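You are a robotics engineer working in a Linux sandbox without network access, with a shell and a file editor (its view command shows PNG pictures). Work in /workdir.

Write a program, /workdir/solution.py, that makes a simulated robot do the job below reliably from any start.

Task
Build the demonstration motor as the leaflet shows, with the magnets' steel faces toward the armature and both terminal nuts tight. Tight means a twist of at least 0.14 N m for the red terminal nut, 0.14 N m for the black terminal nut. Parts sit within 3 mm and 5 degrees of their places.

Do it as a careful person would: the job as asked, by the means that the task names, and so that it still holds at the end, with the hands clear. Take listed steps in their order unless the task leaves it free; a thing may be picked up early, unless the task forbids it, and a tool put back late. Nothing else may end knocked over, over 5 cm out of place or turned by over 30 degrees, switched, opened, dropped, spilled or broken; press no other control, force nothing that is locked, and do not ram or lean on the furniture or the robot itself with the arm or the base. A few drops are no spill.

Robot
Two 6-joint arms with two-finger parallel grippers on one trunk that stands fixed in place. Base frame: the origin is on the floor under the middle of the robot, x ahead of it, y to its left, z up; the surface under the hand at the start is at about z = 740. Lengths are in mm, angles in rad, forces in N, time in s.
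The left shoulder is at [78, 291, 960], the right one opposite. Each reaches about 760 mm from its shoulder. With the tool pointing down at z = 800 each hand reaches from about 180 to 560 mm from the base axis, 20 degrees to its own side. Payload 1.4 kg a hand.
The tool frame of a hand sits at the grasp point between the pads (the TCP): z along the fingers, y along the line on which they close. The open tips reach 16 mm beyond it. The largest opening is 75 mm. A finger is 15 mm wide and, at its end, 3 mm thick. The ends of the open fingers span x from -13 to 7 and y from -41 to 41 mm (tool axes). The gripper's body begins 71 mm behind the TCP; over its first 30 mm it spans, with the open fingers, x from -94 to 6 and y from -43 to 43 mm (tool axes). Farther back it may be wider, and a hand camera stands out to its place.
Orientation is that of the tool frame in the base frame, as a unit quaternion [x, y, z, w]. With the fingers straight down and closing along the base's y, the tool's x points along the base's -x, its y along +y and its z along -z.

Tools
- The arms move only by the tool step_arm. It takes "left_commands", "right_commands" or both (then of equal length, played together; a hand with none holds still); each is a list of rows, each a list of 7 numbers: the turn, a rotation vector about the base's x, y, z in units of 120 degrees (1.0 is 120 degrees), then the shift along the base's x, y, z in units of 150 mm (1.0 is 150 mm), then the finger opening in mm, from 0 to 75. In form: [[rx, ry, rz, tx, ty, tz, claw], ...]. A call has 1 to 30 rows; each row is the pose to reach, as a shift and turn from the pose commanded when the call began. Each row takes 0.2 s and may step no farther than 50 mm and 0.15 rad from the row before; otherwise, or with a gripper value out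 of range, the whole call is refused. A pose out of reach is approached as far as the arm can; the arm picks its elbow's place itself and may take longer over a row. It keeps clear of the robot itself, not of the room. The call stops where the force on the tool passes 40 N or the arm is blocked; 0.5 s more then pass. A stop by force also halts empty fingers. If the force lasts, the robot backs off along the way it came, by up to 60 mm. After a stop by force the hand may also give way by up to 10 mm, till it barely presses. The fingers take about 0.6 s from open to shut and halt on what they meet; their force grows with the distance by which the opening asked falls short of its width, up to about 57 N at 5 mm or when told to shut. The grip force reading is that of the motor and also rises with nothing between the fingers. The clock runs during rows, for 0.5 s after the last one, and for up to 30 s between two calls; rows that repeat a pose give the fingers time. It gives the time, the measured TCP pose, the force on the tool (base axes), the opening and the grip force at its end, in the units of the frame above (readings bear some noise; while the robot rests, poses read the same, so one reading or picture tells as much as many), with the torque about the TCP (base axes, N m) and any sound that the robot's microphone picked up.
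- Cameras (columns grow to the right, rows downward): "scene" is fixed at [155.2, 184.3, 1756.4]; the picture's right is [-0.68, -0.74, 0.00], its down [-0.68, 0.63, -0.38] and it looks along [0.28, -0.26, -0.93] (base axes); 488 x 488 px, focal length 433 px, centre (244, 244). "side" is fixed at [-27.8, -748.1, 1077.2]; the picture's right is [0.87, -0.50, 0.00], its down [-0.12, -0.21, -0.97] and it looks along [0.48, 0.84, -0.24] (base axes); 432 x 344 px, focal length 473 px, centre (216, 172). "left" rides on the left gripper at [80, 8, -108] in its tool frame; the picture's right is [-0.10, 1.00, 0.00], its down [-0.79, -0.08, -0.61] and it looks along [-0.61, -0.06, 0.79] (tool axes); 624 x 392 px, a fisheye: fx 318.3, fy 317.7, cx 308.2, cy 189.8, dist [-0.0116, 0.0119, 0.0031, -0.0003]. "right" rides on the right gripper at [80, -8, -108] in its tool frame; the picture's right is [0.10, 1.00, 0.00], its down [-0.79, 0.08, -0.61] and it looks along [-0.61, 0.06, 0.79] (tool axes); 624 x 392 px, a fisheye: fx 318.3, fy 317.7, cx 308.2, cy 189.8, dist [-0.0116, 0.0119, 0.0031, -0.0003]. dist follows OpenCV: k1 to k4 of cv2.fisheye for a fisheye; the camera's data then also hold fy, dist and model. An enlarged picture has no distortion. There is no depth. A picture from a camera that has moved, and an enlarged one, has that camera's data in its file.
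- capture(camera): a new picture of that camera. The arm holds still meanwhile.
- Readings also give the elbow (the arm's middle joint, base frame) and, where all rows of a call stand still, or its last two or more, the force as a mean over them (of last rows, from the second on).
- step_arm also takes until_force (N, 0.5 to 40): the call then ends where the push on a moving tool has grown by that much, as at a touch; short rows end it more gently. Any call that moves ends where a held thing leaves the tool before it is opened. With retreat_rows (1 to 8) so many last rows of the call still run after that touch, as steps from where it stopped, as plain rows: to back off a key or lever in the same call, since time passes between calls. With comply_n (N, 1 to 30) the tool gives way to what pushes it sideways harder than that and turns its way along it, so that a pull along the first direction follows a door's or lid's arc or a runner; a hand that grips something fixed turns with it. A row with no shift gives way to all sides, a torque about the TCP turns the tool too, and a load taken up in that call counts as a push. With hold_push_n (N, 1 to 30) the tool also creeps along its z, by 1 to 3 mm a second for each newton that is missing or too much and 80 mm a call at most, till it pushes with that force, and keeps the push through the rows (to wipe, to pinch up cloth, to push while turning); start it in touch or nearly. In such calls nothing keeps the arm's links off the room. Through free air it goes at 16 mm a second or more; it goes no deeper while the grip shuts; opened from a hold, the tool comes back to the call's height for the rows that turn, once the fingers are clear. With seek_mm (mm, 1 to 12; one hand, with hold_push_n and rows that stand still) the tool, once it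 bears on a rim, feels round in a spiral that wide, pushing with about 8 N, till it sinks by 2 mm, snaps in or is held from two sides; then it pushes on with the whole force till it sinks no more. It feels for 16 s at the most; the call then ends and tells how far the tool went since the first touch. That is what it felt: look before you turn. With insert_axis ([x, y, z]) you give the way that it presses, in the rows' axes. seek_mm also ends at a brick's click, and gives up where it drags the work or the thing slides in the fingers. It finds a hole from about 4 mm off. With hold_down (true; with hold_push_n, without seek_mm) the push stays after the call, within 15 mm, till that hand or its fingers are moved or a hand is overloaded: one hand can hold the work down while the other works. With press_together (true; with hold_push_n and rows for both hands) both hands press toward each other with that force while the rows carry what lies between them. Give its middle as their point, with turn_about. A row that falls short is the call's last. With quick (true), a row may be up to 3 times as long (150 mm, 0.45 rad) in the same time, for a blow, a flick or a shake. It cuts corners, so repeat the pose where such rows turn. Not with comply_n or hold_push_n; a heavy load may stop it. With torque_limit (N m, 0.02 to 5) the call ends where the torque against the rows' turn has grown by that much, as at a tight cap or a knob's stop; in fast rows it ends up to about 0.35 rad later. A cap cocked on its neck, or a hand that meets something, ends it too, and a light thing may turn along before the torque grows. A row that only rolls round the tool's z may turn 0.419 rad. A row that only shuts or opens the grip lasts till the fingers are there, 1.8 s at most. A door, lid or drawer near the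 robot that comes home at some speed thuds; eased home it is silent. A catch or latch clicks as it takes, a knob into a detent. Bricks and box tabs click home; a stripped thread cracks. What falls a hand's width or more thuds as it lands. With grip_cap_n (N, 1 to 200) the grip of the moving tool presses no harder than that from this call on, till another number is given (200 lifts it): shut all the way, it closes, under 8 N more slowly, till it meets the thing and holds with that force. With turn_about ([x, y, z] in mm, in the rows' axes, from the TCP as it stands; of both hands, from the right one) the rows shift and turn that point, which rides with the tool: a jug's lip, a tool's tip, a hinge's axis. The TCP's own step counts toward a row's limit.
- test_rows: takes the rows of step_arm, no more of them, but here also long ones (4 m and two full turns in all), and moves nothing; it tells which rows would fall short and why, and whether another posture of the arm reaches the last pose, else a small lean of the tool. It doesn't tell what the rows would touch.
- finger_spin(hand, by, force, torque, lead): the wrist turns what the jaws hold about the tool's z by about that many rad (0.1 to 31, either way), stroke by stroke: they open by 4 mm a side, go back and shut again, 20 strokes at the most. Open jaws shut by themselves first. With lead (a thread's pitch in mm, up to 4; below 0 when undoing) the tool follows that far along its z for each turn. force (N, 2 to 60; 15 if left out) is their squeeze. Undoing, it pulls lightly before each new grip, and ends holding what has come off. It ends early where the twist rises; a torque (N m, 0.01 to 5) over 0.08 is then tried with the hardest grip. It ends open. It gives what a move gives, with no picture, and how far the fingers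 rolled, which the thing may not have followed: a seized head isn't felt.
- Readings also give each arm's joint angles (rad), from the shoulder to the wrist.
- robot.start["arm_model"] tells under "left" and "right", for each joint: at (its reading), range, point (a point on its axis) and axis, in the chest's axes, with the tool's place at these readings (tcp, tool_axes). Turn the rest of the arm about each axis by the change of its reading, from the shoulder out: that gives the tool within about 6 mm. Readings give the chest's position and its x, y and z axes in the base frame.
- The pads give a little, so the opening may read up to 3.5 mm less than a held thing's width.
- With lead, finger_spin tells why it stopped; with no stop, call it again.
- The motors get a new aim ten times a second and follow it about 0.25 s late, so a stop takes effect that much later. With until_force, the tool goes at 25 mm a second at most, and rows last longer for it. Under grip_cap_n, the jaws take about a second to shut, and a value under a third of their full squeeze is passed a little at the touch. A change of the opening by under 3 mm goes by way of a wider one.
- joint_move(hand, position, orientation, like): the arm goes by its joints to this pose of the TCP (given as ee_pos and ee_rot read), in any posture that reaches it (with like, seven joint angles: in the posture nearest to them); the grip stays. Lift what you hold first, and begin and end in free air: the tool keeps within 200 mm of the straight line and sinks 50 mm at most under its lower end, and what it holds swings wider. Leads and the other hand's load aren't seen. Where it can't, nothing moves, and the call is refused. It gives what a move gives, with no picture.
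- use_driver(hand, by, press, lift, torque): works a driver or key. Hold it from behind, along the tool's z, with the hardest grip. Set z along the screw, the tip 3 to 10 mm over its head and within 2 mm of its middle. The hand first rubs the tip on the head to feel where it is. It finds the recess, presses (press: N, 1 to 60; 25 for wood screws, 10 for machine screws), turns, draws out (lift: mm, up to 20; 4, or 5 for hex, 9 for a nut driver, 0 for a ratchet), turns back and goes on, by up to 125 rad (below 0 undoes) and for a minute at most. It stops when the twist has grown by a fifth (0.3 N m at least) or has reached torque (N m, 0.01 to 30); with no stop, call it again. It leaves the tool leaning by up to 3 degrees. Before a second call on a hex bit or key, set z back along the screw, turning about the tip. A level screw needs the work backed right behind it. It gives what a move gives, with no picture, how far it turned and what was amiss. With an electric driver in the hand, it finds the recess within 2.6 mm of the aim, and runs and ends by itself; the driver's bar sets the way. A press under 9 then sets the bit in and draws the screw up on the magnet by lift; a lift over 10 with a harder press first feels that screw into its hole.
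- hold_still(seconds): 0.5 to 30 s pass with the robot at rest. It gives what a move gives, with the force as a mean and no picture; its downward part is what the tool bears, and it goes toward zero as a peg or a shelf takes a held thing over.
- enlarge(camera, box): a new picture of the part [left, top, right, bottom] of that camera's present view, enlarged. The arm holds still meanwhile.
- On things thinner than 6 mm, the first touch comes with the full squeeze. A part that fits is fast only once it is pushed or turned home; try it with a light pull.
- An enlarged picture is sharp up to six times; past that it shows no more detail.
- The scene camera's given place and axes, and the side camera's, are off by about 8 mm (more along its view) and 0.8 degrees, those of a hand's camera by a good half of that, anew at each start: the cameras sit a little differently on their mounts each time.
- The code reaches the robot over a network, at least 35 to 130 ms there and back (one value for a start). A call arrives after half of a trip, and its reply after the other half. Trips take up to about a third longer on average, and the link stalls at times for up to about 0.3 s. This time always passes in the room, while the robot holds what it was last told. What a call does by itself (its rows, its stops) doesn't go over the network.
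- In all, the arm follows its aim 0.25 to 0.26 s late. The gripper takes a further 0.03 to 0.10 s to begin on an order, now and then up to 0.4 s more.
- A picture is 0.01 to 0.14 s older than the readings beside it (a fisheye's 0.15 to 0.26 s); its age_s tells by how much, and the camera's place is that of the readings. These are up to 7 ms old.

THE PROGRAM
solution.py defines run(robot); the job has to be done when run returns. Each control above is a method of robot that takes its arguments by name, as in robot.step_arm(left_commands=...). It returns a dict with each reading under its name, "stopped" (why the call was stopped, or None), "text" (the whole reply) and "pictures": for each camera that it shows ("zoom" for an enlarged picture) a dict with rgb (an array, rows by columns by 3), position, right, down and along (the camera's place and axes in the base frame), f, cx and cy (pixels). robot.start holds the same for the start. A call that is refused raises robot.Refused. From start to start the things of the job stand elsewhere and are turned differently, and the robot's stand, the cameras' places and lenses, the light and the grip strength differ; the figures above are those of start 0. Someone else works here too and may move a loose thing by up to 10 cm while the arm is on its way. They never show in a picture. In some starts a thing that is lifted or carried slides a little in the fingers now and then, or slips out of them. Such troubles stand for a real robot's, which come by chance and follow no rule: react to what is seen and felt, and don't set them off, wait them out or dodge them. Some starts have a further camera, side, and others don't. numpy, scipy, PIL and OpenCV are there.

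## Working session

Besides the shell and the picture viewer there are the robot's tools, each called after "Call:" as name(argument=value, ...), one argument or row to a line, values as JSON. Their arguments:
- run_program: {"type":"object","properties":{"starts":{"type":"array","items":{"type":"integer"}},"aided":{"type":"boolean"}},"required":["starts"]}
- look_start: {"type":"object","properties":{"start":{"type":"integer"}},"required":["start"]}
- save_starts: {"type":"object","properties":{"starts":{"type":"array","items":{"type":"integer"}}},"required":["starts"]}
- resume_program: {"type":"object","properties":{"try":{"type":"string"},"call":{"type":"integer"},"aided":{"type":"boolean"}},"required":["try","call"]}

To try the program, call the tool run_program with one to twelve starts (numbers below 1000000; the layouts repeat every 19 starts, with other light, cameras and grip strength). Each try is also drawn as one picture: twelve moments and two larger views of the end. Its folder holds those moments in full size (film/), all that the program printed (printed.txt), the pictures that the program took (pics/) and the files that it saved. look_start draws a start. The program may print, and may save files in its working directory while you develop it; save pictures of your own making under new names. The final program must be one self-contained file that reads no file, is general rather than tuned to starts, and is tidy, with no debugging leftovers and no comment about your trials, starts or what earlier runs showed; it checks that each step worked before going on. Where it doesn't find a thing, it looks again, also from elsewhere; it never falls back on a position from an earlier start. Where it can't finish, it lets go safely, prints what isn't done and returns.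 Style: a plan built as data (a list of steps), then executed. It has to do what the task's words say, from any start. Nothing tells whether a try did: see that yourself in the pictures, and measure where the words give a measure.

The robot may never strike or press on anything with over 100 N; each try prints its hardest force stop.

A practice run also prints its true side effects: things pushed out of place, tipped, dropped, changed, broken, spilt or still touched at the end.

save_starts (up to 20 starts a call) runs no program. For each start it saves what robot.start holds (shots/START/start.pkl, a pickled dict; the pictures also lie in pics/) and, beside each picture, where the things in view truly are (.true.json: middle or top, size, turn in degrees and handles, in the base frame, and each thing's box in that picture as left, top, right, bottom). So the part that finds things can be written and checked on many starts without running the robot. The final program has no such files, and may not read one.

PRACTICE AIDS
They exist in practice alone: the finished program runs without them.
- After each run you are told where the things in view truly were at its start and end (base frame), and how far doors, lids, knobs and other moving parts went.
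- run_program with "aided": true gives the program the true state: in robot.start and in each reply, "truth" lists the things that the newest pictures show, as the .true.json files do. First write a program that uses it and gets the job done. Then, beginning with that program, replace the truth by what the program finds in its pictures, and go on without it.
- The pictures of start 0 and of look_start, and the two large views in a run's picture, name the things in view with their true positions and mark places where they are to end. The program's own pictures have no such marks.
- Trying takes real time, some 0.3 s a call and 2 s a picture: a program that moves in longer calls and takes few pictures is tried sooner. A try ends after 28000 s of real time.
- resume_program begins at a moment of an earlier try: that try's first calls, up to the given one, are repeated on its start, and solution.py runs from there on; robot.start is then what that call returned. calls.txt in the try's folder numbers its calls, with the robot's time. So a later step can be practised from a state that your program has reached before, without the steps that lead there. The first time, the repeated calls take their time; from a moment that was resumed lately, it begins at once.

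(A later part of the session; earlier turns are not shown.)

```bash
cd /workdir; cat src/d_search.py
```

```text
# ----------------------------------------------------------------------------
# Finding things in a picture
# ----------------------------------------------------------------------------

def level_spread(T, across, height, tip_deg, yaw_deg):
    """A covariance for a thing at T that is given along the level and the vertical."""
    return carried(spread((across, across, height), (tip_deg, tip_deg, yaw_deg)), pose(rot=T[:3, :3]))


def free_spread(picture, kind, T, width=1.0):
    """A covariance for a thing at T that may be turned a little any way, and be nearer or farther."""
    sight = unit(apply(inv(T), picture.T[:3, 3]) - kind.heart)
    cov = spread(1.5 * width, 6 * width)
    cov[:3, :3] += (7 * width) ** 2 * np.outer(sight, sight)
    return carried(cov, pose(-kind.heart))


def judged(picture, shape, fit, others):
    """The fit, with its worth: how well edges and colours agree with it."""
    fit.worth = fit.share * paint_match(picture, shape, fit.T, others) * min(1.0, fit.count / 25)
    return fit


def free_fit(picture, kind, T, others):
    """A judged fit of a thing that may lean any way, though not reach into the table."""
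    for width in (1.3, 0.5):
        fit = fit_edges(picture, kind.shape, T, free_spread(picture, kind, T, width), others)
        T = fit.T
    fit = judged(picture, kind.shape, fit, others)
    fit.worth -= 0.02 * max(0.0, TABLE - 3 - apply(T, kind.shape.corners)[:, 2].min())
    return fit


def best_of(fits):
    return max(fits, key=lambda fit: fit.worth, default=Fit(None, None))


def cover(picture, allowed, shape, poses):
    """For many poses: the area that the shape's paints account for in the picture, less the area they don't."""
    C, total = inv(picture.T) @ poses, 0.0
    eye = inv(C)[:, None, :3, 3]
    for paint, (points, normals, area) in shape.skin.items():
        step = 2 if paint == shape.faces[0][2] else 4
        points, normals = points[::step], normals[::step]
        facing = np.maximum((unit(eye - points) * normals).sum(-1), 0)
        uv = picture.project(apply(C, points))
        telling = picture.at(picture.like(paint), uv) * (1 - 0.65 * picture.at(picture.like('table'), uv))
        gain = np.where(picture.at(allowed, uv), telling - 0.4, -0.15)
        total = total + step * area * (facing * picture.shows(uv) * gain).sum(1)
    return total


def spots_of(picture, kind, allowed, count):
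    """The pixels at the middle of patches of the kind's telling paint, about as large as it."""
    scale = picture.f / (picture.T[2, 3] - TABLE) * kind.shape.radius
    shrink = max(1, int(scale / 12))
    small = cv2.resize(picture.like(kind.paint) * (1 - picture.like('table')) * allowed, None,
                       fx=1 / shrink, fy=1 / shrink, interpolation=cv2.INTER_AREA)
    near, far = (cv2.GaussianBlur(small, (0, 0), width * scale / shrink) for width in (0.3, 1.5))
    mass, spots = near - 1.5 * far, []
    while len(spots) < count and mass.max() > 0.025:
        j, i = np.unravel_index(mass.argmax(), mass.shape)
        spots.append((np.array([i, j]) + 0.5) * shrink - 0.5)
        cv2.circle(mass, (int(i), int(j)), int(0.9 * scale / shrink) + 1, 0, -1)
    return spots


def jolted(T, point, steps):
    """T after each of these shifts and turns (along the base's axes) of a point that it carries."""
    centre, moves = apply(T, point), np.tile(np.eye(4), (len(steps), 1, 1))
    moves[:, :3, :3] = turn(steps[:, 3:])
    moves[:, :3, 3] = centre + steps[:, :3] - moves[:, :3, :3] @ centre
    return moves @ T


def climbed(picture, allowed, kind, T, tip, rng):
    """The pose near T that covers the kind's colours best, with its cover; tip is 0 if the thing stays level."""
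    freedom = np.array([kind.shape.radius, kind.shape.radius, 0, tip, tip, 1.3])
    for width in (0.2, 0.12, 0.07, 0.035):
        steps = np.vstack([np.zeros(6), rng.normal(size=(150 if tip else 50, 6)) * width * freedom])
        tries = jolted(T, kind.heart, steps)
        score = cover(picture, allowed, kind.shape, tries)
        T = tries[score.argmax()]
    return score.max(), T


def resting_poses(picture, allowed, kind, spot, floor):
    """Poses of a kind near a pixel that fit its colours: one for each way to lie and each half turn."""
    rng, found = np.random.default_rng(0), []
    for rest in kind.rests + kind.perch:
        heart = apply(rest, kind.heart)
        steps = np.zeros((500, 6))
        steps[:, :2] = picture.on_level(spot, floor + heart[2] + rng.uniform(-0.3, 0.8, 500) * min(heart[2], 30))[:, :2]
        steps[:, :2] += rng.normal(size=(500, 2)) * 0.14 * kind.shape.radius - heart[:2]
        steps[:, 5] = np.linspace(0, 2 * np.pi, 500)
        tries = jolted(lifted(rest, floor), kind.heart, steps)
        found.append(climbed(picture, allowed, kind, tries[cover(picture, allowed, kind.shape, tries).argmax()], 0, rng))
        if not any(np.allclose((rest @ twin @ inv(rest))[:2, :2], -np.eye(2)) for twin in kind.twins):
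            about = jolted(found[-1][1], kind.heart, np.array([[0, 0, 0, 0, 0, np.pi]]))[0]
            found.append(climbed(picture, allowed, kind, about, 0, rng))
    return found


def tumbled_poses(picture, allowed, kind, spot, floor):
    """Poses of a kind near a pixel that fit its colours, turned any way, as when it leans on something."""
    rng, radius = np.random.default_rng(0), kind.shape.radius
    centre = picture.on_level(spot, floor + min(0.6 * radius, 25))[0]
    steps = np.c_[rng.normal(size=(3000, 3)) * [0.12 * radius, 0.12 * radius, 0], Rotation.random(3000, 0).as_rotvec()]
    tries = jolted(pose(centre - kind.heart), kind.heart, steps)
    score, found = cover(picture, allowed, kind.shape, tries), []
    for _ in range(12):
        T = tries[score.argmax()]
        found.append(climbed(picture, allowed, kind, T, 1.3, rng))
        alike = np.einsum('nij,kij->nk', tries[:, :3, :3], (T @ kind.twins)[:, :3, :3]).max(1)
        score[alike > 1 + 2 * np.cos(0.5)] = -np.inf
    return found


def overlap(shape, T, other, place):
    """The share of a shape that lies inside another shape."""
    points, normals, _ = max(shape.skin.values(), key=lambda skin: skin[2] * len(skin[0]))
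    return (other.distance(apply(inv(place) @ T, points - 2 * normals)) < 0).mean()


def fixture_under(kind, T):
    return kind.fixture, flat(T[0, 3], T[1, 3], yaw_of(T))


def is_perched(kind, T):
    return any(T[2, 2] > 0.98 and abs(T[2, 3] - TABLE - P[2, 3]) < 1.9 for P in kind.perch)


def search(picture, allowed, kind, others, floor, count=4):
    """Fits of a kind to the allowed parts of a picture, the best first; floor(point) is what it may lie on."""
    fits = []
    for spot in spots_of(picture, kind, allowed, count):
        rough = resting_poses(picture, allowed, kind, spot, floor(picture.on_level(spot, TABLE + DECK)[0]))
        if kind.fixture:
            rough = [(score, T) for score, T in rough if T[2, 2] < 0.98 or is_perched(kind, T) == (
                paint_match(picture, *fixture_under(kind, T), [(kind.shape, T, 1.0)]) > 0.35)]
        top = max((score for score, _ in rough), default=0.0)
        for rank, (score, T) in enumerate(sorted(rough, key=lambda item: -item[0])):
            if top > 0 and (T[2, 2] > 0.98 or (rank < 4 and score > 0.45 * top)):
                hiding = others + ([(*fixture_under(kind, T), 0.0)] if is_perched(kind, T) else [])
                cov = level_spread(T, 1.2 + 0.025 * kind.shape.radius, 0.4, 0.3, 4.0)
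                fits.append(judged(picture, kind.shape, fit_edges(picture, kind.shape, T, cov, hiding), hiding))
    return sorted(fits, key=lambda fit: -fit.worth)


def tumbled_search(picture, allowed, kind, others, floor, count=2):
    """As search, for a thing that may lean any way."""
    fits = []
    for spot in spots_of(picture, kind, allowed, count):
        for score, T in tumbled_poses(picture, allowed, kind, spot, floor(picture.on_level(spot, TABLE + DECK)[0])):
            if score > 0:
                fits.append(free_fit(picture, kind, T, others))
    rng = np.random.default_rng(0)
    for k in range(24 * bool(fits)):
        T = sorted(fits, key=lambda fit: -fit.worth)[min(k % 2, len(fits) - 1)].T
        if kind.flips and k % 4 == 2:
            T = T @ kind.flips[k // 4 % len(kind.flips)]
        else:
            T = jolted(T, kind.heart, rng.normal(size=(1, 6)) * [1, 1, 1, 0.25, 0.25, 0.25])[0]
        fits.append(free_fit(picture, kind, T, others))
    return sorted(fits, key=lambda fit: -fit.worth)


def filled(picture, outlines, grow=0):
    """A mask of the picture that holds the convex hull of each set of points."""
    mask = np.zeros(picture.rgb.shape[:2], np.uint8)
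    for points in outlines:
        ahead = apply(inv(picture.T), points)
        if (ahead[:, 2] > 5).any():
            uv = np.clip(picture.project(ahead[ahead[:, 2] > 5]), -9000, 9000)
            cv2.fillConvexPoly(mask, cv2.convexHull(np.rint(uv).astype(np.int32)), 1)
    return cv2.dilate(mask, np.ones((2 * grow + 1, 2 * grow + 1), np.uint8)) > 0


def explained(picture, shape, T):
    """The pixels that a shape at T accounts for by their place and colour."""
    grow = int(2.5 * picture.f / np.linalg.norm(picture.T[:3, 3] - T[:3, 3])) + 1
    mask = False
    for paint in shape.skin:
        outlines = [solid[2] for solid in shape.solids if solid[3] == paint]
        outlines += [points for points, _, own in shape.marks if own == paint]
        mask = mask | (filled(picture, [apply(T, P) for P in outlines], grow) & (picture.like(paint) > 0.1))
    return mask


def hull_of(mask, speck):
    """The convex hull of a mask, without its specks."""
    solid = cv2.morphologyEx(mask.astype(np.uint8), cv2.MORPH_OPEN, np.ones((speck, speck), np.uint8))
    hull = np.zeros_like(solid)
    if solid.any():
        cv2.fillConvexPoly(hull, cv2.convexHull(cv2.findNonZero(solid)), 1)
    return hull > 0


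def largest_patch(mask, crack):
    """The largest connected part of a mask, bridging cracks of that width."""
    closed = cv2.morphologyEx(mask.astype(np.uint8), cv2.MORPH_CLOSE, np.ones((crack, crack), np.uint8))
    labels = ndimage.label(closed)[0]
    return mask & (labels == np.bincount(labels[mask], minlength=1).argmax())


def table_map(picture, hidden):
    """From a picture of the whole table: the pixels where parts may be, and the heights of what bounds it."""
    speck = max(3, int(10 * picture.f / (picture.T[2, 3] - TABLE)))
    top = hull_of(picture.like('table') > 0.6, speck)
    paper = (picture.like('paper') > np.maximum(0.5, picture.like('dark'))) & ~hidden
    leaflet = hull_of(largest_patch(paper & ndimage.minimum_filter(top, 2 * speck + 1), speck), 2 * speck)
    leaflet = hull_of(paper & ndimage.maximum_filter(leaflet, 8 * speck + 1), speck)
    cells = np.moveaxis(np.mgrid[:MAP_SIZE[0], :MAP_SIZE[1]], 0, -1) + MAP_CORNER
    x, y = cells[..., 0], cells[..., 1]
    uv = picture.pixel(np.dstack([x, y, np.full(x.shape, TABLE)]))
    on_top, on_leaflet = (picture.at(mask, uv) & picture.shows(uv) for mask in (top, leaflet))
    foot = np.where(on_leaflet, x, 9999).min(0)
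    foot = np.where(foot < foot.min() + 42, ndimage.minimum_filter1d(foot, 41), 9999)
    ground = np.clip(1.75 * (x - foot + 3), 0, 255)
    ground[x < STAND_FRONT] = STAND_HEIGHT
    ground[(y < y[on_top].min(initial=-500)) | (y > y[on_top].max(initial=500))] = 255
    return top & ~leaflet & ~hidden, ground.astype(np.uint8)
```

```bash
cd /workdir; cat src/g_bench.py
```

```text
# ----------------------------------------------------------------------------
# What is where on the table
# ----------------------------------------------------------------------------

SURE = 0.42
KIT = {ARMATURE: 1, POST: 2, RED_MAGNET: 1, BLUE_MAGNET: 1, HOLDER: 2, RED_NUT: 1, BLACK_NUT: 1}


class Thing:
    def __init__(self, kind, T):
        self.kind, self.T = kind, T


class Bench:
    """The base's pose, the loose parts, the seated parts (in the base's frame) and the fixtures."""

    def __init__(self, robot):
        self.robot, self.estimate = robot, Estimate()
        self.hands = [Hand(robot, name, self.estimate) for name in HANDS]
        self.scene = self.estimate.fixed_camera(Picture(robot.start['pictures']['scene']).told)
        self.ground = np.full(MAP_SIZE, 80, np.uint8)
        self.base, self.loose, self.seated, self.fixtures, self.phantoms = None, [], {}, [], []

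    def mounted(self, base, but=None):
        return [(BASE.shape, base)] + [(seat.kind.shape, base @ T) for seat, T in self.seated.items() if seat is not but]

    def items(self, but=None):
        """The shape and pose of everything but one loose thing, one seat's part or the base with all on it."""
        loose = [(thing.kind.shape, thing.T) for thing in self.loose if thing is not but]
        return self.fixtures + loose + ([] if self.base is None or but is BASE else self.mounted(self.base, but))

    def relief(self, but=None):
        return Relief(self.items(but), self.ground)

    def around(self, T, but=None):
        """The shapes near a pose, which may hide it from a camera."""
        return [(shape, P, 0.0 if shape is BASE.shape else 0.8) for shape, P in self.items(but)
                if np.linalg.norm((P - T)[:2, 3]) < shape.radius + 130]

    def floor(self, point):
        if self.base is not None and (np.abs(apply(inv(self.base), point)[:2]) < BASE_HALF).all():
            return TABLE + DECK
        return TABLE

    # The whole table, from the scene camera or from a raised hand

    def overview(self, picture):
        """Maps the table's bounds from a scene picture, and gives the pixels where parts may be."""
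        picture.T = self.scene(self.estimate)[0]
        arms = filled(picture, [points for hand in self.hands for points in hand.outlines()])
        allowed, self.ground = table_map(picture, arms)
        return allowed

    def open_table(self, picture, hand):
        """The pixels of a hand's picture where parts may be."""
        uv = np.moveaxis(np.mgrid[:picture.size[0], :picture.size[1]], 0, -1).reshape(-1, 2)
        free = Relief([], self.ground).under(picture.on_level(uv, TABLE + 10), 1) < TABLE + 85
        fingers = filled(picture, [apply(T, solid[2]) for shape, T, _ in hand.body() for solid in shape.solids], 5)
        return free.reshape(picture.size).T & ~fingers

    def find_base(self, picture, allowed):
        """Looks for the base where it was and all over the picture."""
        starts = [fit.T for fit in search(picture, allowed, BASE, [], lambda point: TABLE, 2)[:3]]
        fits = []
        for T in starts + ([] if self.base is None else [self.base]):
            parts = [(shape, P, 1.0) for shape, P in self.mounted(T)[1:]]
            fit = fit_edges(picture, BASE.shape, T, level_spread(T, 2.5, 0.4, 0.3, 2.0), parts)
            fits.append(judged(picture, BASE.shape, fit, parts))
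        self.base = levelled(best_of(fits).T) if best_of(fits).worth > SURE else None

    def find_parts(self, picture, allowed, kinds, hiding=(), finder=search):
        """Adds the parts that the picture shows and that are not yet accounted for."""
        for shape, T in self.items():
            allowed = allowed & ~explained(picture, shape, T)
        for kind in kinds:
            others = list(hiding) + [(shape, T, 0.0) for shape, T in self.items()]
            fits = finder(picture, allowed, kind, others, self.floor, 3 + KIT.get(kind, 0))
            for fit in fits:
                fit.worth -= 0.2 * sum(thing.kind is kind and np.linalg.norm((thing.T - fit.T)[:2, 3]) < 15
                                       for thing in self.phantoms)
            for fit in sorted(fits, key=lambda fit: -fit.worth):
                if fit.worth < SURE or not self.missing(kind):
                    break
                if any(overlap(kind.shape, fit.T, shape, T) > 0.3 for shape, T in self.items()
                       if shape is not kind.fixture):
                    continue
                found = [(kind.shape, fit.T)]
                if kind is PLATE:
                    self.fixtures += found
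                else:
                    self.loose.append(Thing(kind, fit.T))
                if is_perched(kind, fit.T):
                    found.append(fixture_under(kind, fit.T))
                    self.fixtures = [(shape, T) for shape, T in self.fixtures
                                     if np.linalg.norm((T - fit.T)[:2, 3]) > 20] + found[1:]
                for shape, T in found:
                    allowed = allowed & ~explained(picture, shape, T)

    def missing(self, kind):
        known = [shape for shape, _ in self.items()].count(kind.shape)
        return max(0, KIT.get(kind, 1) - known)

    def wanted(self):
        return [kind for kind in KIT if self.missing(kind)]

    def find_astray(self, picture, seat):
        """Adds a part that stands in or on its seat without having been found to be home."""
        shape, T = seat.kind.shape, lifted(self.base @ seat.place, seat.depth / 2)
        others = self.around(T)
        fit = fit_edges(picture, shape, T, level_spread(T, 2.0, seat.depth / 2, 3.0, 3.0), others)
        if seat not in self.seated and judged(picture, shape, fit, others).worth > SURE:
            self.loose.append(Thing(seat.kind, fit.T))

    def find_again(self, picture, allowed, thing):
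        """Keeps a thing that still lies where it did, or whose place the picture does not show."""
        shape, others = thing.kind.shape, self.around(thing.T)
        uv = picture.pixel(apply(thing.T, shape.corners))
        fit = fit_edges(picture, shape, thing.T, level_spread(thing.T, 2.0, 0.6, 0.3, 3.0), others)
        if judged(picture, shape, fit, others).worth > SURE:
            self.loose.append(Thing(thing.kind, fit.T))
        elif (picture.at(allowed, uv) & picture.shows(uv)).mean() < 0.7:
            self.loose.append(thing)

    def survey(self, seat=None):
        """Finds everything anew with the scene camera; gives its picture, and the pixels of the open table."""
        picture = mosaic(self.robot)
        allowed = self.overview(picture)
        known, self.loose = self.loose, []
        self.fixtures = [item for item in self.fixtures if item[0] is not PLATE.shape]
        self.find_base(picture, allowed)
        for thing in known:
            self.find_again(picture, allowed, thing)
        if seat and self.base is not None and self.missing(seat.kind):
            self.find_astray(picture, seat)
        self.find_parts(picture, allowed, [PLATE] + self.wanted())
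        if seat and self.missing(seat.kind):
            self.find_parts(picture, allowed, [seat.kind], finder=tumbled_search)
        return picture, allowed

    # Single things, close up

    def sight_base(self, hand, picture, hiding=(), doubt=1.0):
        """The base's pose as this hand sees it, or None; the bench's own idea of it follows."""
        rng, best = np.random.default_rng(0), None
        cov = level_spread(self.base, 2.5 * doubt, 0.9, 0.25, 1.2 * doubt)
        start, others = self.base, hand.body() + list(hiding) + self.around(self.base, BASE)
        for _ in range(8):
            for width in (cov, 0.3 * cov):
                parts = others + [(shape, T, 1.2) for shape, T in self.mounted(start)[1:]]
                fit = fit_edges(picture, BASE.shape, start, width, parts)
                start = fit.T
            if best is None or judged(picture, BASE.shape, fit, parts).worth > best.worth:
                best = judged(picture, BASE.shape, fit, parts)
            if best.worth > 0.55:
                break
            start = self.base @ nudge(np.linalg.cholesky(cov) @ rng.normal(size=6) * [2.5, 2.5, 1, 1, 1, 2.5])
        if best.worth < 0.36:
            return None
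        self.base = levelled(best.T)
        return best.T

    def sight_part(self, hand, thing):
        """A loose part's pose as this hand sees it from close by, or None."""
        kind, shape = thing.kind, thing.kind.shape
        picture = hand.look(apply(thing.T, shape.corners), 34)
        others = hand.body() + self.around(thing.T, thing)

        def close_fit(T):
            return judged(picture, shape, fit_edges(picture, shape, T, level_spread(T, 3.5, 1.2, 0.5, 3.0), others), others)

        best = best_of(close_fit(thing.T @ flip) for flip in [np.eye(4)] + kind.flips)
        rivals = [free_fit(picture, kind, best.T, others)]
        if max(best.worth, rivals[0].worth) < 0.6 or rivals[0].worth > best.worth + 0.07:
            around = apply(thing.T, shape.middle) + np.c_[ring(shape.radius + 25, 12), np.zeros(12)]
            near = filled(picture, [around, apply(thing.T, shape.corners)], 20) & self.open_table(picture, hand)
            for other, T, _ in self.around(thing.T, thing):
                near &= ~explained(picture, other, T)
            found = best_of(close_fit(fit.T) for fit in search(picture, near, kind, others, self.floor, 2)[:3])
            best = found if found.worth > best.worth + 0.03 else best
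            rivals += tumbled_search(picture, near, kind, others, self.floor, 1) if best.worth < 0.66 else []
        best = best_of(rivals) if best_of(rivals).worth > best.worth + 0.07 else best
        return best.T if best.worth > 0.38 else None

    def sight_seat(self, hand, seat):
        """How the part at a seat stands in the base's frame, or None if none is there."""
        kind, shape = seat.kind, seat.kind.shape
        place = self.seated.get(seat, seat.place)
        picture = hand.look(np.vstack([apply(self.base @ place, shape.corners), self.deck_near(place)]), 5)
        base = self.sight_base(hand, picture, [(shape, self.base @ place, 1.5)])
        if base is None:
            raise Trouble('the base is not where it was')
        T, others = base @ place, hand.body() + self.around(base @ place, seat)

        def fitted(start, shift, tip):
            return judged(picture, shape, fit_edges(picture, shape, start, spread(shift, tip), others), others)

        home = fitted(T, 0.6, 0.9)
        astray = best_of([fitted(lifted(T, share * seat.depth), 2.0, 3.0) for share in (0.0, 0.5, 1.0)]
                         + [fitted(T @ flip, 0.6, 0.9) for flip in kind.flips])
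        best = astray if astray.worth > home.worth + 0.08 else home
        return inv(base) @ best.T if best.worth > 0.33 else None

    def deck_near(self, place):
        return apply(self.base, np.c_[np.clip(place[:2, 3] + ring(65, 8), (-95, -70), BASE_HALF), np.full(8, DECK)])


def levelled(T):
    return flat(T[0, 3], T[1, 3], yaw_of(T))
```

```bash
cd /workdir; cat src/h_work.py
```

```text
# ----------------------------------------------------------------------------
# The work
# ----------------------------------------------------------------------------

VIEWS = ((0.0, 0.25, 0.0), (-1.3, 0.1, 0.3), (1.3, 0.1, -0.3), (0.3, -0.15, 0.0))
SWEEP_POINTS = [np.array([x, y, TABLE]) for x in (340, 580) for y in (-420, -150, 150, 420)]
OFFERS = 12
THREAD, PITCH = 4.8, 0.8
RUN_DOWN = 2 * np.pi * THREAD / PITCH
TIGHT = 0.24


class Seat:
    """A part's place in the base's frame; it goes in by depth, into a hole or else over a stud.

    Leaning (degrees toward x and y), it finds the opening with its lowest corner from some mm off."""

    def __init__(self, kind, place, depth, leans, stud=None):
        self.kind, self.place, self.depth, self.stud = kind, place, depth, stud
        self.leans = np.radians([(x, y, 0) for x, y in leans])
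        self.mouth = np.r_[place[:2, 3] if stud is None else stud, place[2, 3] + depth]

    def short_of(self, lean):
        """The offset at which a leaning part is set on the rim, to be drawn back from there against the wall."""
        return -2.3 * np.sign(lean.round(3)) if self.stud is None else 1.5 * unit(lean)

    def offered(self, lean, shift):
        """What takes the part from its place to the seat's mouth, leaning and shifted."""
        return pose(self.mouth + shift, turn(np.cross(UP, lean))) @ pose(self.depth * UP - self.mouth)

    def holds(self, T):
        """Whether a part with pose T in the base's frame is home; a nut may be anywhere on its thread."""
        for twin in self.kind.twins:
            D = inv(self.place) @ T @ twin
            shift = apply(D, self.kind.shape.middle) - self.kind.shape.middle
            if self.kind in NUTS:
                shift[2] -= np.clip(shift[2], -THREAD, 0)
            tipped_by = np.arccos(np.clip(D[0, 0] if self.kind is ARMATURE else D[2, 2], -1, 1))
            turned_by = 0.0 if self.kind in NUTS else abs(yaw_of(D))
            if np.linalg.norm(shift) < 2.3 and max(tipped_by, turned_by) < np.radians(4.5):
                return True
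        return False


class Job:
    def __init__(self, robot):
        self.bench = Bench(robot)
        self.hands, self.load = self.bench.hands, None
        self.calibrated, self.turned = [], {}

    def employ(self, hand=None):
        """Parks the hands, all but this one."""
        for other in self.hands:
            if other is not hand:
                other.park(self.bench.relief())
        return hand

    # Looking

    def look_round(self, seat=None):
        """Finds the base and all parts with the scene camera, and with the hands' cameras what that misses."""
        bench = self.bench
        self.employ()
        picture, allowed = bench.survey(seat)

        def seen(point):
            uv = picture.pixel(point + np.c_[np.vstack([ring(60, 12), ring(120, 24)]), np.zeros(36)])
            return (picture.at(allowed, uv) & picture.shows(uv)).mean() + 0.3 * (point[1] > 300)

        for point in sorted(SWEEP_POINTS, key=seen):
            if bench.base is not None and not (bench.wanted() and self.calibrated):
                break
            hand = self.employ(self.hands[int(point[1] < 0)])
            if self.face(hand, point, 380):
                view = hand.look(point + np.c_[ring(220, 8), np.zeros(8)])
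                open_table = bench.open_table(view, hand)
                if bench.base is None:
                    bench.find_base(view, open_table)
                bench.find_parts(view, open_table, bench.wanted(), hand.body())
        if bench.base is None:
            raise Trouble('the base is not to be seen')
        return picture

    def face(self, hand, point, distance, *attitude):
        """Brings a hand's camera before a point, high above all parts, if the arm can."""
        relief = Relief([], np.maximum(self.bench.ground, 75))
        T = hand.vantage(point, distance, relief, *attitude)
        if T is not None:
            hand.travel(T, relief, 75)
        return T is not None

    def calibrate(self):
        """Learns from views of the base how the arms and the cameras truly stand."""
        bench, estimate = self.bench, self.bench.estimate
        picture = self.look_round()
        base = estimate.standing(bench.base, spread((15, 15, 0.05), (0.02, 0.02, 3)))
        fit = judged(picture, BASE.shape, fit_edges(picture, BASE.shape, bench.base, spread((3, 3, 10), 1.0)), [])
        if fit.worth > SURE:
            estimate.learn(bench.scene, base, inv(picture.T) @ fit.T, fit.info)
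        for hand in self.hands:
            for attitude in VIEWS * (hand not in self.calibrated):
                if self.face(self.employ(hand), bench.base[:3, 3], 265, *attitude):
                    base = self.learn_from_base(hand, base)
            self.calibrated.append(hand)
        bench.loose, bench.fixtures = [], []
        self.look_round()

    def learn_from_base(self, hand, base):
        """Adds one view to the estimate, and gives the unknown that stands for the base's pose."""
        estimate, shape, rng = self.bench.estimate, BASE.shape, np.random.default_rng(0)
        eye, others, best = hand.arm.eye(hand.q), hand.body(), None
        picture = hand.look(apply(base(estimate)[0], shape.corners), 20)
        Z, cov = estimate.expect(eye, base)
        expected, wide = picture.T @ Z, 2 * cov + spread((2, 2, 0.3), (0.1, 0.1, 1))
        for k in range(16):
            start = expected @ nudge(np.linalg.cholesky(wide) @ rng.normal(size=6) * (k > 0))
            start = fit_edges(picture, shape, start, wide, others, expected).T
            fit = judged(picture, shape, fit_edges(picture, shape, start, spread(3, 1.5), others), others)
            best = fit if best is None or fit.worth > best.worth else best
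            if best.worth > 0.6:
                break
        if best.worth < SURE:
            raise Trouble('the base is not where it was')
        miss = gap(expected, best.T)
        if miss @ np.linalg.solve(cov + best.cov, miss) > 30:
            base = estimate.standing(base(estimate)[0], spread((15, 15, 0.05), (0.02, 0.02, 8)))
        estimate.learn(eye, base, inv(picture.T) @ best.T, best.info)
        self.bench.base = levelled(base(estimate)[0])
        return base

    def see_base(self, hand, place=np.eye(4), doubt=1.0):
        """The base's pose as this hand sees it round a place; what the hand holds is measured as well."""
        bench, load = self.bench, self.load
        points, hiding = bench.deck_near(place), []
        if load:
            points = np.vstack([points, apply(load.T, load.kind.shape.corners)])
        picture = hand.look(points, 5 * doubt ** 2)
        if load:
            if not load.refit(picture, bench.around(load.T)):
                raise Trouble(f'the {load.kind.name} is not seen between the fingers')
            hiding = [(load.kind.shape, load.T, 1.5)]
        base = bench.sight_base(hand, picture, hiding, doubt)
        if base is None:
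            raise Trouble('the base is not where it was')
        return base

    # Picking up and putting down

    def see_part(self, hand, thing):
        """Looks at a loose part from close by, and tells whether it lies as was thought."""
        bench, expected = self.bench, thing.T
        thing.T = bench.sight_part(hand, thing)
        if thing.T is None:
            bench.loose.remove(thing)
            bench.phantoms.append(Thing(thing.kind, expected))
            raise Trouble(f'the {thing.kind.name} is not where it was')
        change = gap(expected, thing.T)
        return np.linalg.norm(change[:3]) < 9 and np.linalg.norm(change[3:]) < 0.15

    def take(self, thing, choose):
        """Picks a thing up with the move that choose gives for where it lies, and returns that move."""
        bench, kind = self.bench, thing.kind
        for _ in range(10):
            move = choose()
            if move is None:
                hand = self.stand_over(thing.T)
                if not hand or (self.see_part(hand, thing) and choose() is None):
                    self.push_free(thing)
                continue
            hand, tool = self.employ(move.hand), thing.T @ move.grip
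            claw = move.width + play_at(bench.relief(thing), tool, move.width)
            with suppress(OutOfReach):
                if move.target is not None:
                    end = move.target @ move.grip
                    hand.way_to(lifted(end, HOVER), bench.relief(), gripper(0, move.width), [end])
                hand.travel(backed(tool, HOVER), bench.relief(), claw, then=[tool])
                if self.see_part(hand, thing):
                    break
        else:
            raise Trouble(f'no grip reaches the {kind.name}')
        hand.descend(thing.T @ move.grip, (22, 9, 0))
        hand.shut()
        if not move.width - 4 < hand.opening < move.width + 2.5:
            hand.failures.append(tool)
            raise Trouble(f'the fingers did not close on the {kind.name} as they should')
        slack = gap(thing.T @ move.grip, hand.tool) * (1, 0, 1, 0, 1, 0)
        self.load = Load(hand, kind, move.grip @ nudge(slack))
        bench.loose.remove(thing)
        hand.slide(lifted(hand.tool, 20), lifted(hand.tool, 35), step=10)
        self.see_load()
        return move

    def push_free(self, thing):
        """Pushes a part that no grip reaches into the open, with the tips of the shut fingers."""
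        push = best_push(self.hands, thing, self.bench)
        if push is None:
            raise Trouble(f'the {thing.kind.name} is out of reach')
        hand, start, end = push
        self.employ(hand).travel(lifted(start, HOVER), self.bench.relief(), 0.0, then=[start, end])
        trim = hand.descend(start, (22, 9, 0))
        hand.slide(pose(trim) @ end, step=5)
        hand.slide(lifted(hand.tool, HOVER), step=12)
        hand.failures.append(start)
        raise Trouble(f'the {thing.kind.name} had to be pushed free')

    def see_load(self):
        load = self.load
        load.refit(load.hand.look(apply(load.T, load.kind.shape.corners), 40), self.bench.around(load.T))

    def let_go(self):
        load, self.load = self.load, None
        load.hand.release(play_at(self.bench.relief(), lifted(load.hand.tool, 3), load.width))
        load.hand.slide(backed(load.hand.tool, HOVER), step=12)

    def put_down(self, target=None, keep_free=()):
        """Stands the held part on the table: at the target, or else at the easiest open place."""
        bench, load = self.bench, self.load
        hand, kind, relief = load.hand, load.kind, Relief(self.bench.items() + list(keep_free), self.bench.ground)
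        if target is None:
            places = resting_places(kind, relief, kind.rests, np.radians(np.arange(0, 360, 20)))
            cost = reach_cost(hand, places @ load.grip) + crowding_cost(relief, lifted(places @ load.grip, 2), load.width)
            target = places[(cost + 3 * (places[:, 2, 2] < 0.9) + np.abs(places[:, 1, 3]) / 300).argmin()]
        hand.travel(lifted(target @ load.grip, 22), bench.relief(), load=load.points(), then=[target @ load.grip])
        self.see_load()
        hand.descend(target @ load.grip, (14, 6, -1.5))
        self.let_go()
        bench.loose.append(Thing(kind, target))

    def place_base(self, seats):
        """Slides the base to where the arms reach all its seats, after clearing the way."""
        bench = self.bench
        for _ in range(6):
            drag = best_drag(bench, seats)
            if drag is None:
                return
            move, blocking = drag
            if blocking:
                thing = blocking[0]
                self.take(thing, lambda: easiest_move(self.hands, thing.kind, thing.T, bench.relief(thing)))
                self.put_down(keep_free=[(BASE.shape, T) for T in drag_path(bench.base, move.target, 8)])
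            else:
                self.slide_base(move)

    def slide_base(self, move):
        bench, hand = self.bench, self.employ(move.hand)
        tool = bench.base @ move.grip
        hand.travel(lifted(tool, HOVER), bench.relief(), move.width + PLAY_TO_PINCH, then=[tool, move.target @ move.grip])
        base = self.see_base(hand, move.grip, 1.5)
        hand.descend(base @ move.grip, (22, 10, 0))
        hand.shut()
        if abs(hand.opening - move.width) > 3.5:
            hand.failures.append(tool)
            raise Trouble('the fingers did not close on the base as they should')
        grip = inv(levelled(base)) @ hand.tool
        hand.slide(*(lifted(drag_path(base, move.target)[1:], 1.0) @ grip), step=9)
        bench.base = levelled(hand.tool @ inv(grip))
        hand.release(PLAY_TO_PINCH)
        hand.slide(lifted(hand.tool, HOVER), step=12)
        self.see_base(hand, move.grip, 1.5)

    # Seating a part

    def fit(self, seat):
        """Brings a part of the right kind to its seat, by way of the table if it has to be gripped anew."""
        bench, kind = self.bench, seat.kind
        for thing in [thing for thing in bench.loose if thing.kind is kind]:
            if seat not in bench.seated and np.linalg.norm((thing.T - bench.base @ seat.place)[:2, 3]) < 8:
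                bench.loose.remove(thing)
                self.confirm([seat])
        for _ in range(5):
            if seat not in bench.seated:
                self.bring(seat)
        if seat not in bench.seated:
            raise Trouble(f'the {kind.name} does not stay in its seat')

    def bring(self, seat):
        bench = self.bench

        def way(thing):
            return next_move(self.hands, thing.kind, thing.T, bench.base @ seat.place, bench.relief(thing))

        things = [thing for thing in bench.loose if thing.kind is seat.kind]
        if not things:
            raise Trouble(f'no {seat.kind.name} is to be seen')
        thing = min(things, key=lambda thing: getattr(way(thing), 'cost', NEVER)) if things[1:] else things[0]
        move = self.take(thing, lambda: way(thing))
        if move.final:
            self.insert(seat, inv(bench.base) @ move.target)
            self.let_go()
            self.confirm([seat], move.hand)
        else:
            self.put_down(move.target)

    def stand_over(self, T, *attitude):
        """Brings the camera of the nearer hand, or else of the other, before a place; gives that hand or None."""
        for hand in sorted(self.hands, key=lambda hand: np.linalg.norm(hand.chain.foot - T[:3, 3])):
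            with suppress(OutOfReach):
                if self.face(self.employ(hand), T[:3, 3], 230, *attitude):
                    return hand
        return None

    def confirm(self, seats, hand=None):
        """Looks, from several sides if need be, whether these parts are home; one that is not counts as loose."""
        bench, votes, astray = self.bench, dict.fromkeys(seats, 0), {}
        for attitude in ([None] if hand else []) + list(VIEWS):
            if votes and attitude:
                hand = self.stand_over(bench.base @ (seats[0].place if len(seats) == 1 else np.eye(4)), *attitude)
            for seat in list(votes) if hand else []:
                T = bench.sight_seat(hand, seat)
                if T is not None and seat.holds(T):
                    votes[seat] += 1
                elif T is not None:
                    votes[seat] -= 1
                    astray[seat] = Thing(seat.kind, bench.base @ T)
                if votes[seat] > 0:
                    bench.seated.setdefault(seat, seat.place)
                    del votes[seat]
        for seat in votes:
            bench.seated.pop(seat, None)
            if seat not in astray:
                raise Trouble(f'the {seat.kind.name} is not in its seat')
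            bench.loose.append(astray[seat])

    def inspect(self, seats):
        """Looks whether these parts are all still home, and puts back any that is not."""
        self.confirm([seat for seat in seats if seat in self.bench.seated])
        for seat in seats:
            self.fit(seat)

    def insert(self, seat, place):
        """Lowers the held part into its seat, which it fits with less than a millimetre to spare."""
        bench, load, hand = self.bench, self.load, self.load.hand
        relief = bench.relief()

        def tool(lean, height):
            return bench.base @ seat.offered(lean, 3 * unit(lean) + height * UP) @ place @ load.grip

        def cost(lean, height=0.0, play=0.0):
            T = tool(lean, height)[None]
            return (reach_cost(hand, T) + crowding_cost(relief, T, load.width, play))[0]

        leans = [lean for lean in seat.leans if cost(lean) < NEVER] or [np.zeros(3)]
        leans.sort(key=lambda lean: round(cost(lean) / 1.5))
        points = np.vstack([gripper(0, load.width), load.points()])
        clear = max(25.0, 12 - relief.clearance(apply(tool(leans[0], 0), points), 9))
        hand.travel(tool(leans[0], clear), relief, load=load.points(), then=[tool(np.zeros(3), -seat.depth)])
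        self.see_base(hand, place)
        if cost(np.zeros(3), 1.5 - seat.depth, LEAST_PLAY) >= NEVER:
            raise Trouble(f'the {seat.kind.name} has slid too far in the fingers')
        hand.slide(tool(leans[0], clear), tool(leans[0], 18), step=10)
        for k in range(OFFERS):
            if self.offer(seat, place, leans[k % len(leans)]):
                return
            hand.slide(lifted(hand.tool, 14), step=6)
        hand.failures.append(tool(np.zeros(3), 0))
        raise Trouble(f'the {seat.kind.name} does not go into its seat')

    def offer(self, seat, place, lean):
        """Sets the held part on its seat's rim, feels for the opening and presses it home; tells whether it went in."""
        load, hand, base = self.load, self.load.hand, self.bench.base
        short, upright = seat.short_of(lean), np.zeros(3)

        def tool(lean, shift):
            return base @ seat.offered(lean, shift) @ place @ load.grip

        def sunk():
            return seat.depth - (apply(inv(base) @ load.T @ inv(place), seat.mouth) - seat.mouth)[2]

        def feel(path):
            hand.bend([hand.arm.angles(tool(*step)) + lag for step in path])

        hand.descend(tool(lean, short), (13, 5.5), step=3)
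        base, lag = self.see_base(hand, place, 0.7), hand.lag()
        path = [(lean, short + h * UP) for h in np.linspace(4, -5, 8)]
        if lean.any():
            drawn = -short - 3.5 * unit(short)
            path += [(lean, short + s * (drawn - short) - 5 * UP) for s in np.arange(1, 9) / 8]
            path += [(lean * (1 - s), drawn - (5 + 3 * s) * UP) for s in np.arange(1, 9) / 8]
            path += [(upright, drawn * (1 - s) - 8 * UP) for s in np.arange(1, 5) / 4]
        feel(path)
        if sunk() < 2.2:
            feel([(upright, np.array([4 * s * np.cos(17 * s), 4 * s * np.sin(17 * s), -4 - 3 * s]))
                  for s in np.arange(1, 25) / 24])
        if sunk() > 2.2:
            hand.follow([tool(upright, -h * UP) for h in np.linspace(sunk() + 2, seat.depth + 9, 12)])
            if sunk() < seat.depth - 1.2:
                hand.follow([tool(upright, np.r_[xy, -seat.depth - 14]) for xy in (*ring(3, 8), *ring(3, 8), (0, 0), (0, 0))])
        return sunk() > max(2.2, seat.depth - 3.2)

    # Tightening a nut

    def tighten(self, seat):
        """Runs a nut down its stud stroke by stroke, then twists it tight with the hardest grip."""
        bench = self.bench
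        self.fit(seat)
        costs = arc_costs(self.hands, bench.base[None], seat, bench.relief(seat), bench.base)[:, 0]
        if costs.min() >= NEVER:
            raise Trouble(f'there is no room to turn the {seat.kind.name}')
        h, n, k = np.unravel_index(costs.argmin(), costs.shape)
        hand, arc = self.employ(self.hands[h]), ARC_STEP * ARC_LENGTHS[n]
        first = flat(0, 0, arc, 0) @ pose(rot=(bench.base @ spin_poses(seat)[k])[:3, :3])
        centre, trim = (bench.base @ spin_poses(seat)[k])[:3, 3], np.zeros(3)
        wide = seat.kind.widths[0] + PLAY_TO_SPIN

        def tool(angle, height=0.0):
            return pose(centre + trim + height * UP) @ flat(0, 0, -angle, 0) @ first

        def regrip(angle, force, look):
            nonlocal centre, trim
            back = np.linspace(angle, 0, int(angle / 0.14) + 2)
            hand.play([hand.aim] * 2 + [hand.motor(tool(a)) for a in (*back, 0)], [wide] * (len(back) + 3))
            if look:
                centre = self.see_nut(hand, seat)
            trim += np.clip(0.7 * (centre - hand.tool[:3, 3]), -4, 4)
            hand.play([hand.motor(tool(0))] * 7, [wide] * 2 + [0.0] * 5, grip_cap_n=force)
            if abs(hand.opening - seat.kind.widths[0]) > 3:
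                raise Trouble(f'the fingers did not close on the {seat.kind.name} as they should')

        hand.travel(tool(0, HOVER), bench.relief(), wide, then=[tool(a) for a in (0, arc / 2, arc)])
        self.see_base(hand, seat.place)
        centre = self.see_nut(hand, seat)
        trim = hand.descend(tool(0), (22, 9, 0))
        angle, turned = 0.0, self.turned.setdefault(seat, [])
        for stroke in range(int(75 / arc)):
            regrip(angle, 20, stroke % 3 == 0)
            free = hand.follow([tool(a) for a in np.linspace(0, arc, int(arc / 0.14) + 2)[1:]], torque_limit=0.1)
            angle = float(np.clip(-yaw_of(hand.tool @ inv(first)), 0, arc))
            turned.append(angle)
            if not free or sum(turned) > 1.5 * RUN_DOWN:
                regrip(angle, 200, True)
                angle, twist = self.twist(hand, tool, arc)
                turned.append(angle)
                if twist >= TIGHT:
                    break
        else:
            raise Trouble(f'the {seat.kind.name} does not get tight')
        hand.release(PLAY_TO_SPIN)
        hand.slide(lifted(hand.tool, HOVER), step=12)
        self.see_base(hand, seat.place, 2.0)
        self.see_nut(hand, seat)
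        if sum(turned) < 0.8 * RUN_DOWN and (seat.place - bench.seated[seat])[2, 3] < 0.7 * THREAD:
            hand.failures.append(tool(angle))
            raise Trouble(f'the {seat.kind.name} is not down on its brush holder')

    def twist(self, hand, tool, arc):
        """Turns on in small steps, pressing the base down, till the twist is enough; gives the angle and the twist."""
        twists = [0.0, 0.0]
        for angle in np.arange(0.06, arc, 0.06):
            hand.follow([tool(angle - 0.03, -10), tool(angle, -10), tool(angle, -10)])
            twists.append(hand.moment[2])
            if np.mean(twists[-3:]) >= TIGHT:
                break
        return angle, np.mean(twists[-3:])

    def see_nut(self, hand, seat):
        """Follows a nut on its stud, and gives the point where the fingers are to turn it."""
        bench, shape = self.bench, seat.kind.shape
        place = bench.seated[seat]
        T = bench.base @ place
        picture = hand.look(np.vstack([apply(T, shape.corners), bench.deck_near(place)]), 0)
        base = bench.sight_base(hand, picture)
        T = T if base is None else base @ place
        others = hand.body() + bench.around(T, seat)
        fit = fit_edges(picture, shape, T, level_spread(T, 2.5, 1.8, 0.3, 0.1), others)
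        if judged(picture, shape, fit, others).worth < 0.3:
            del bench.seated[seat]
            raise Trouble(f'the {seat.kind.name} is not on its stud')
        sunk = np.clip((fit.T - T)[2, 3] + (place - seat.place)[2, 3], -THREAD, 0)
        bench.seated[seat] = lifted(seat.place, sunk)
        return np.r_[fit.T[:2, 3], T[2, 3] + (spin_poses(seat)[0] - place)[2, 3]]

    # Getting out of trouble

    def clear_hands(self):
        """Puts down what is held, and takes both hands out of the way."""
        for hand in self.hands:
            if self.load and self.load.hand is hand and self.load.is_held():
                hand.rise(35)
                self.see_load()
                self.put_down()
            elif not hand.parked:
                self.load = None if self.load and self.load.hand is hand else self.load
                hand.release(10)
                hand.rise(max(0.0, TABLE + 120 - hand.tool[2, 3]) + 5)
        self.employ()
```

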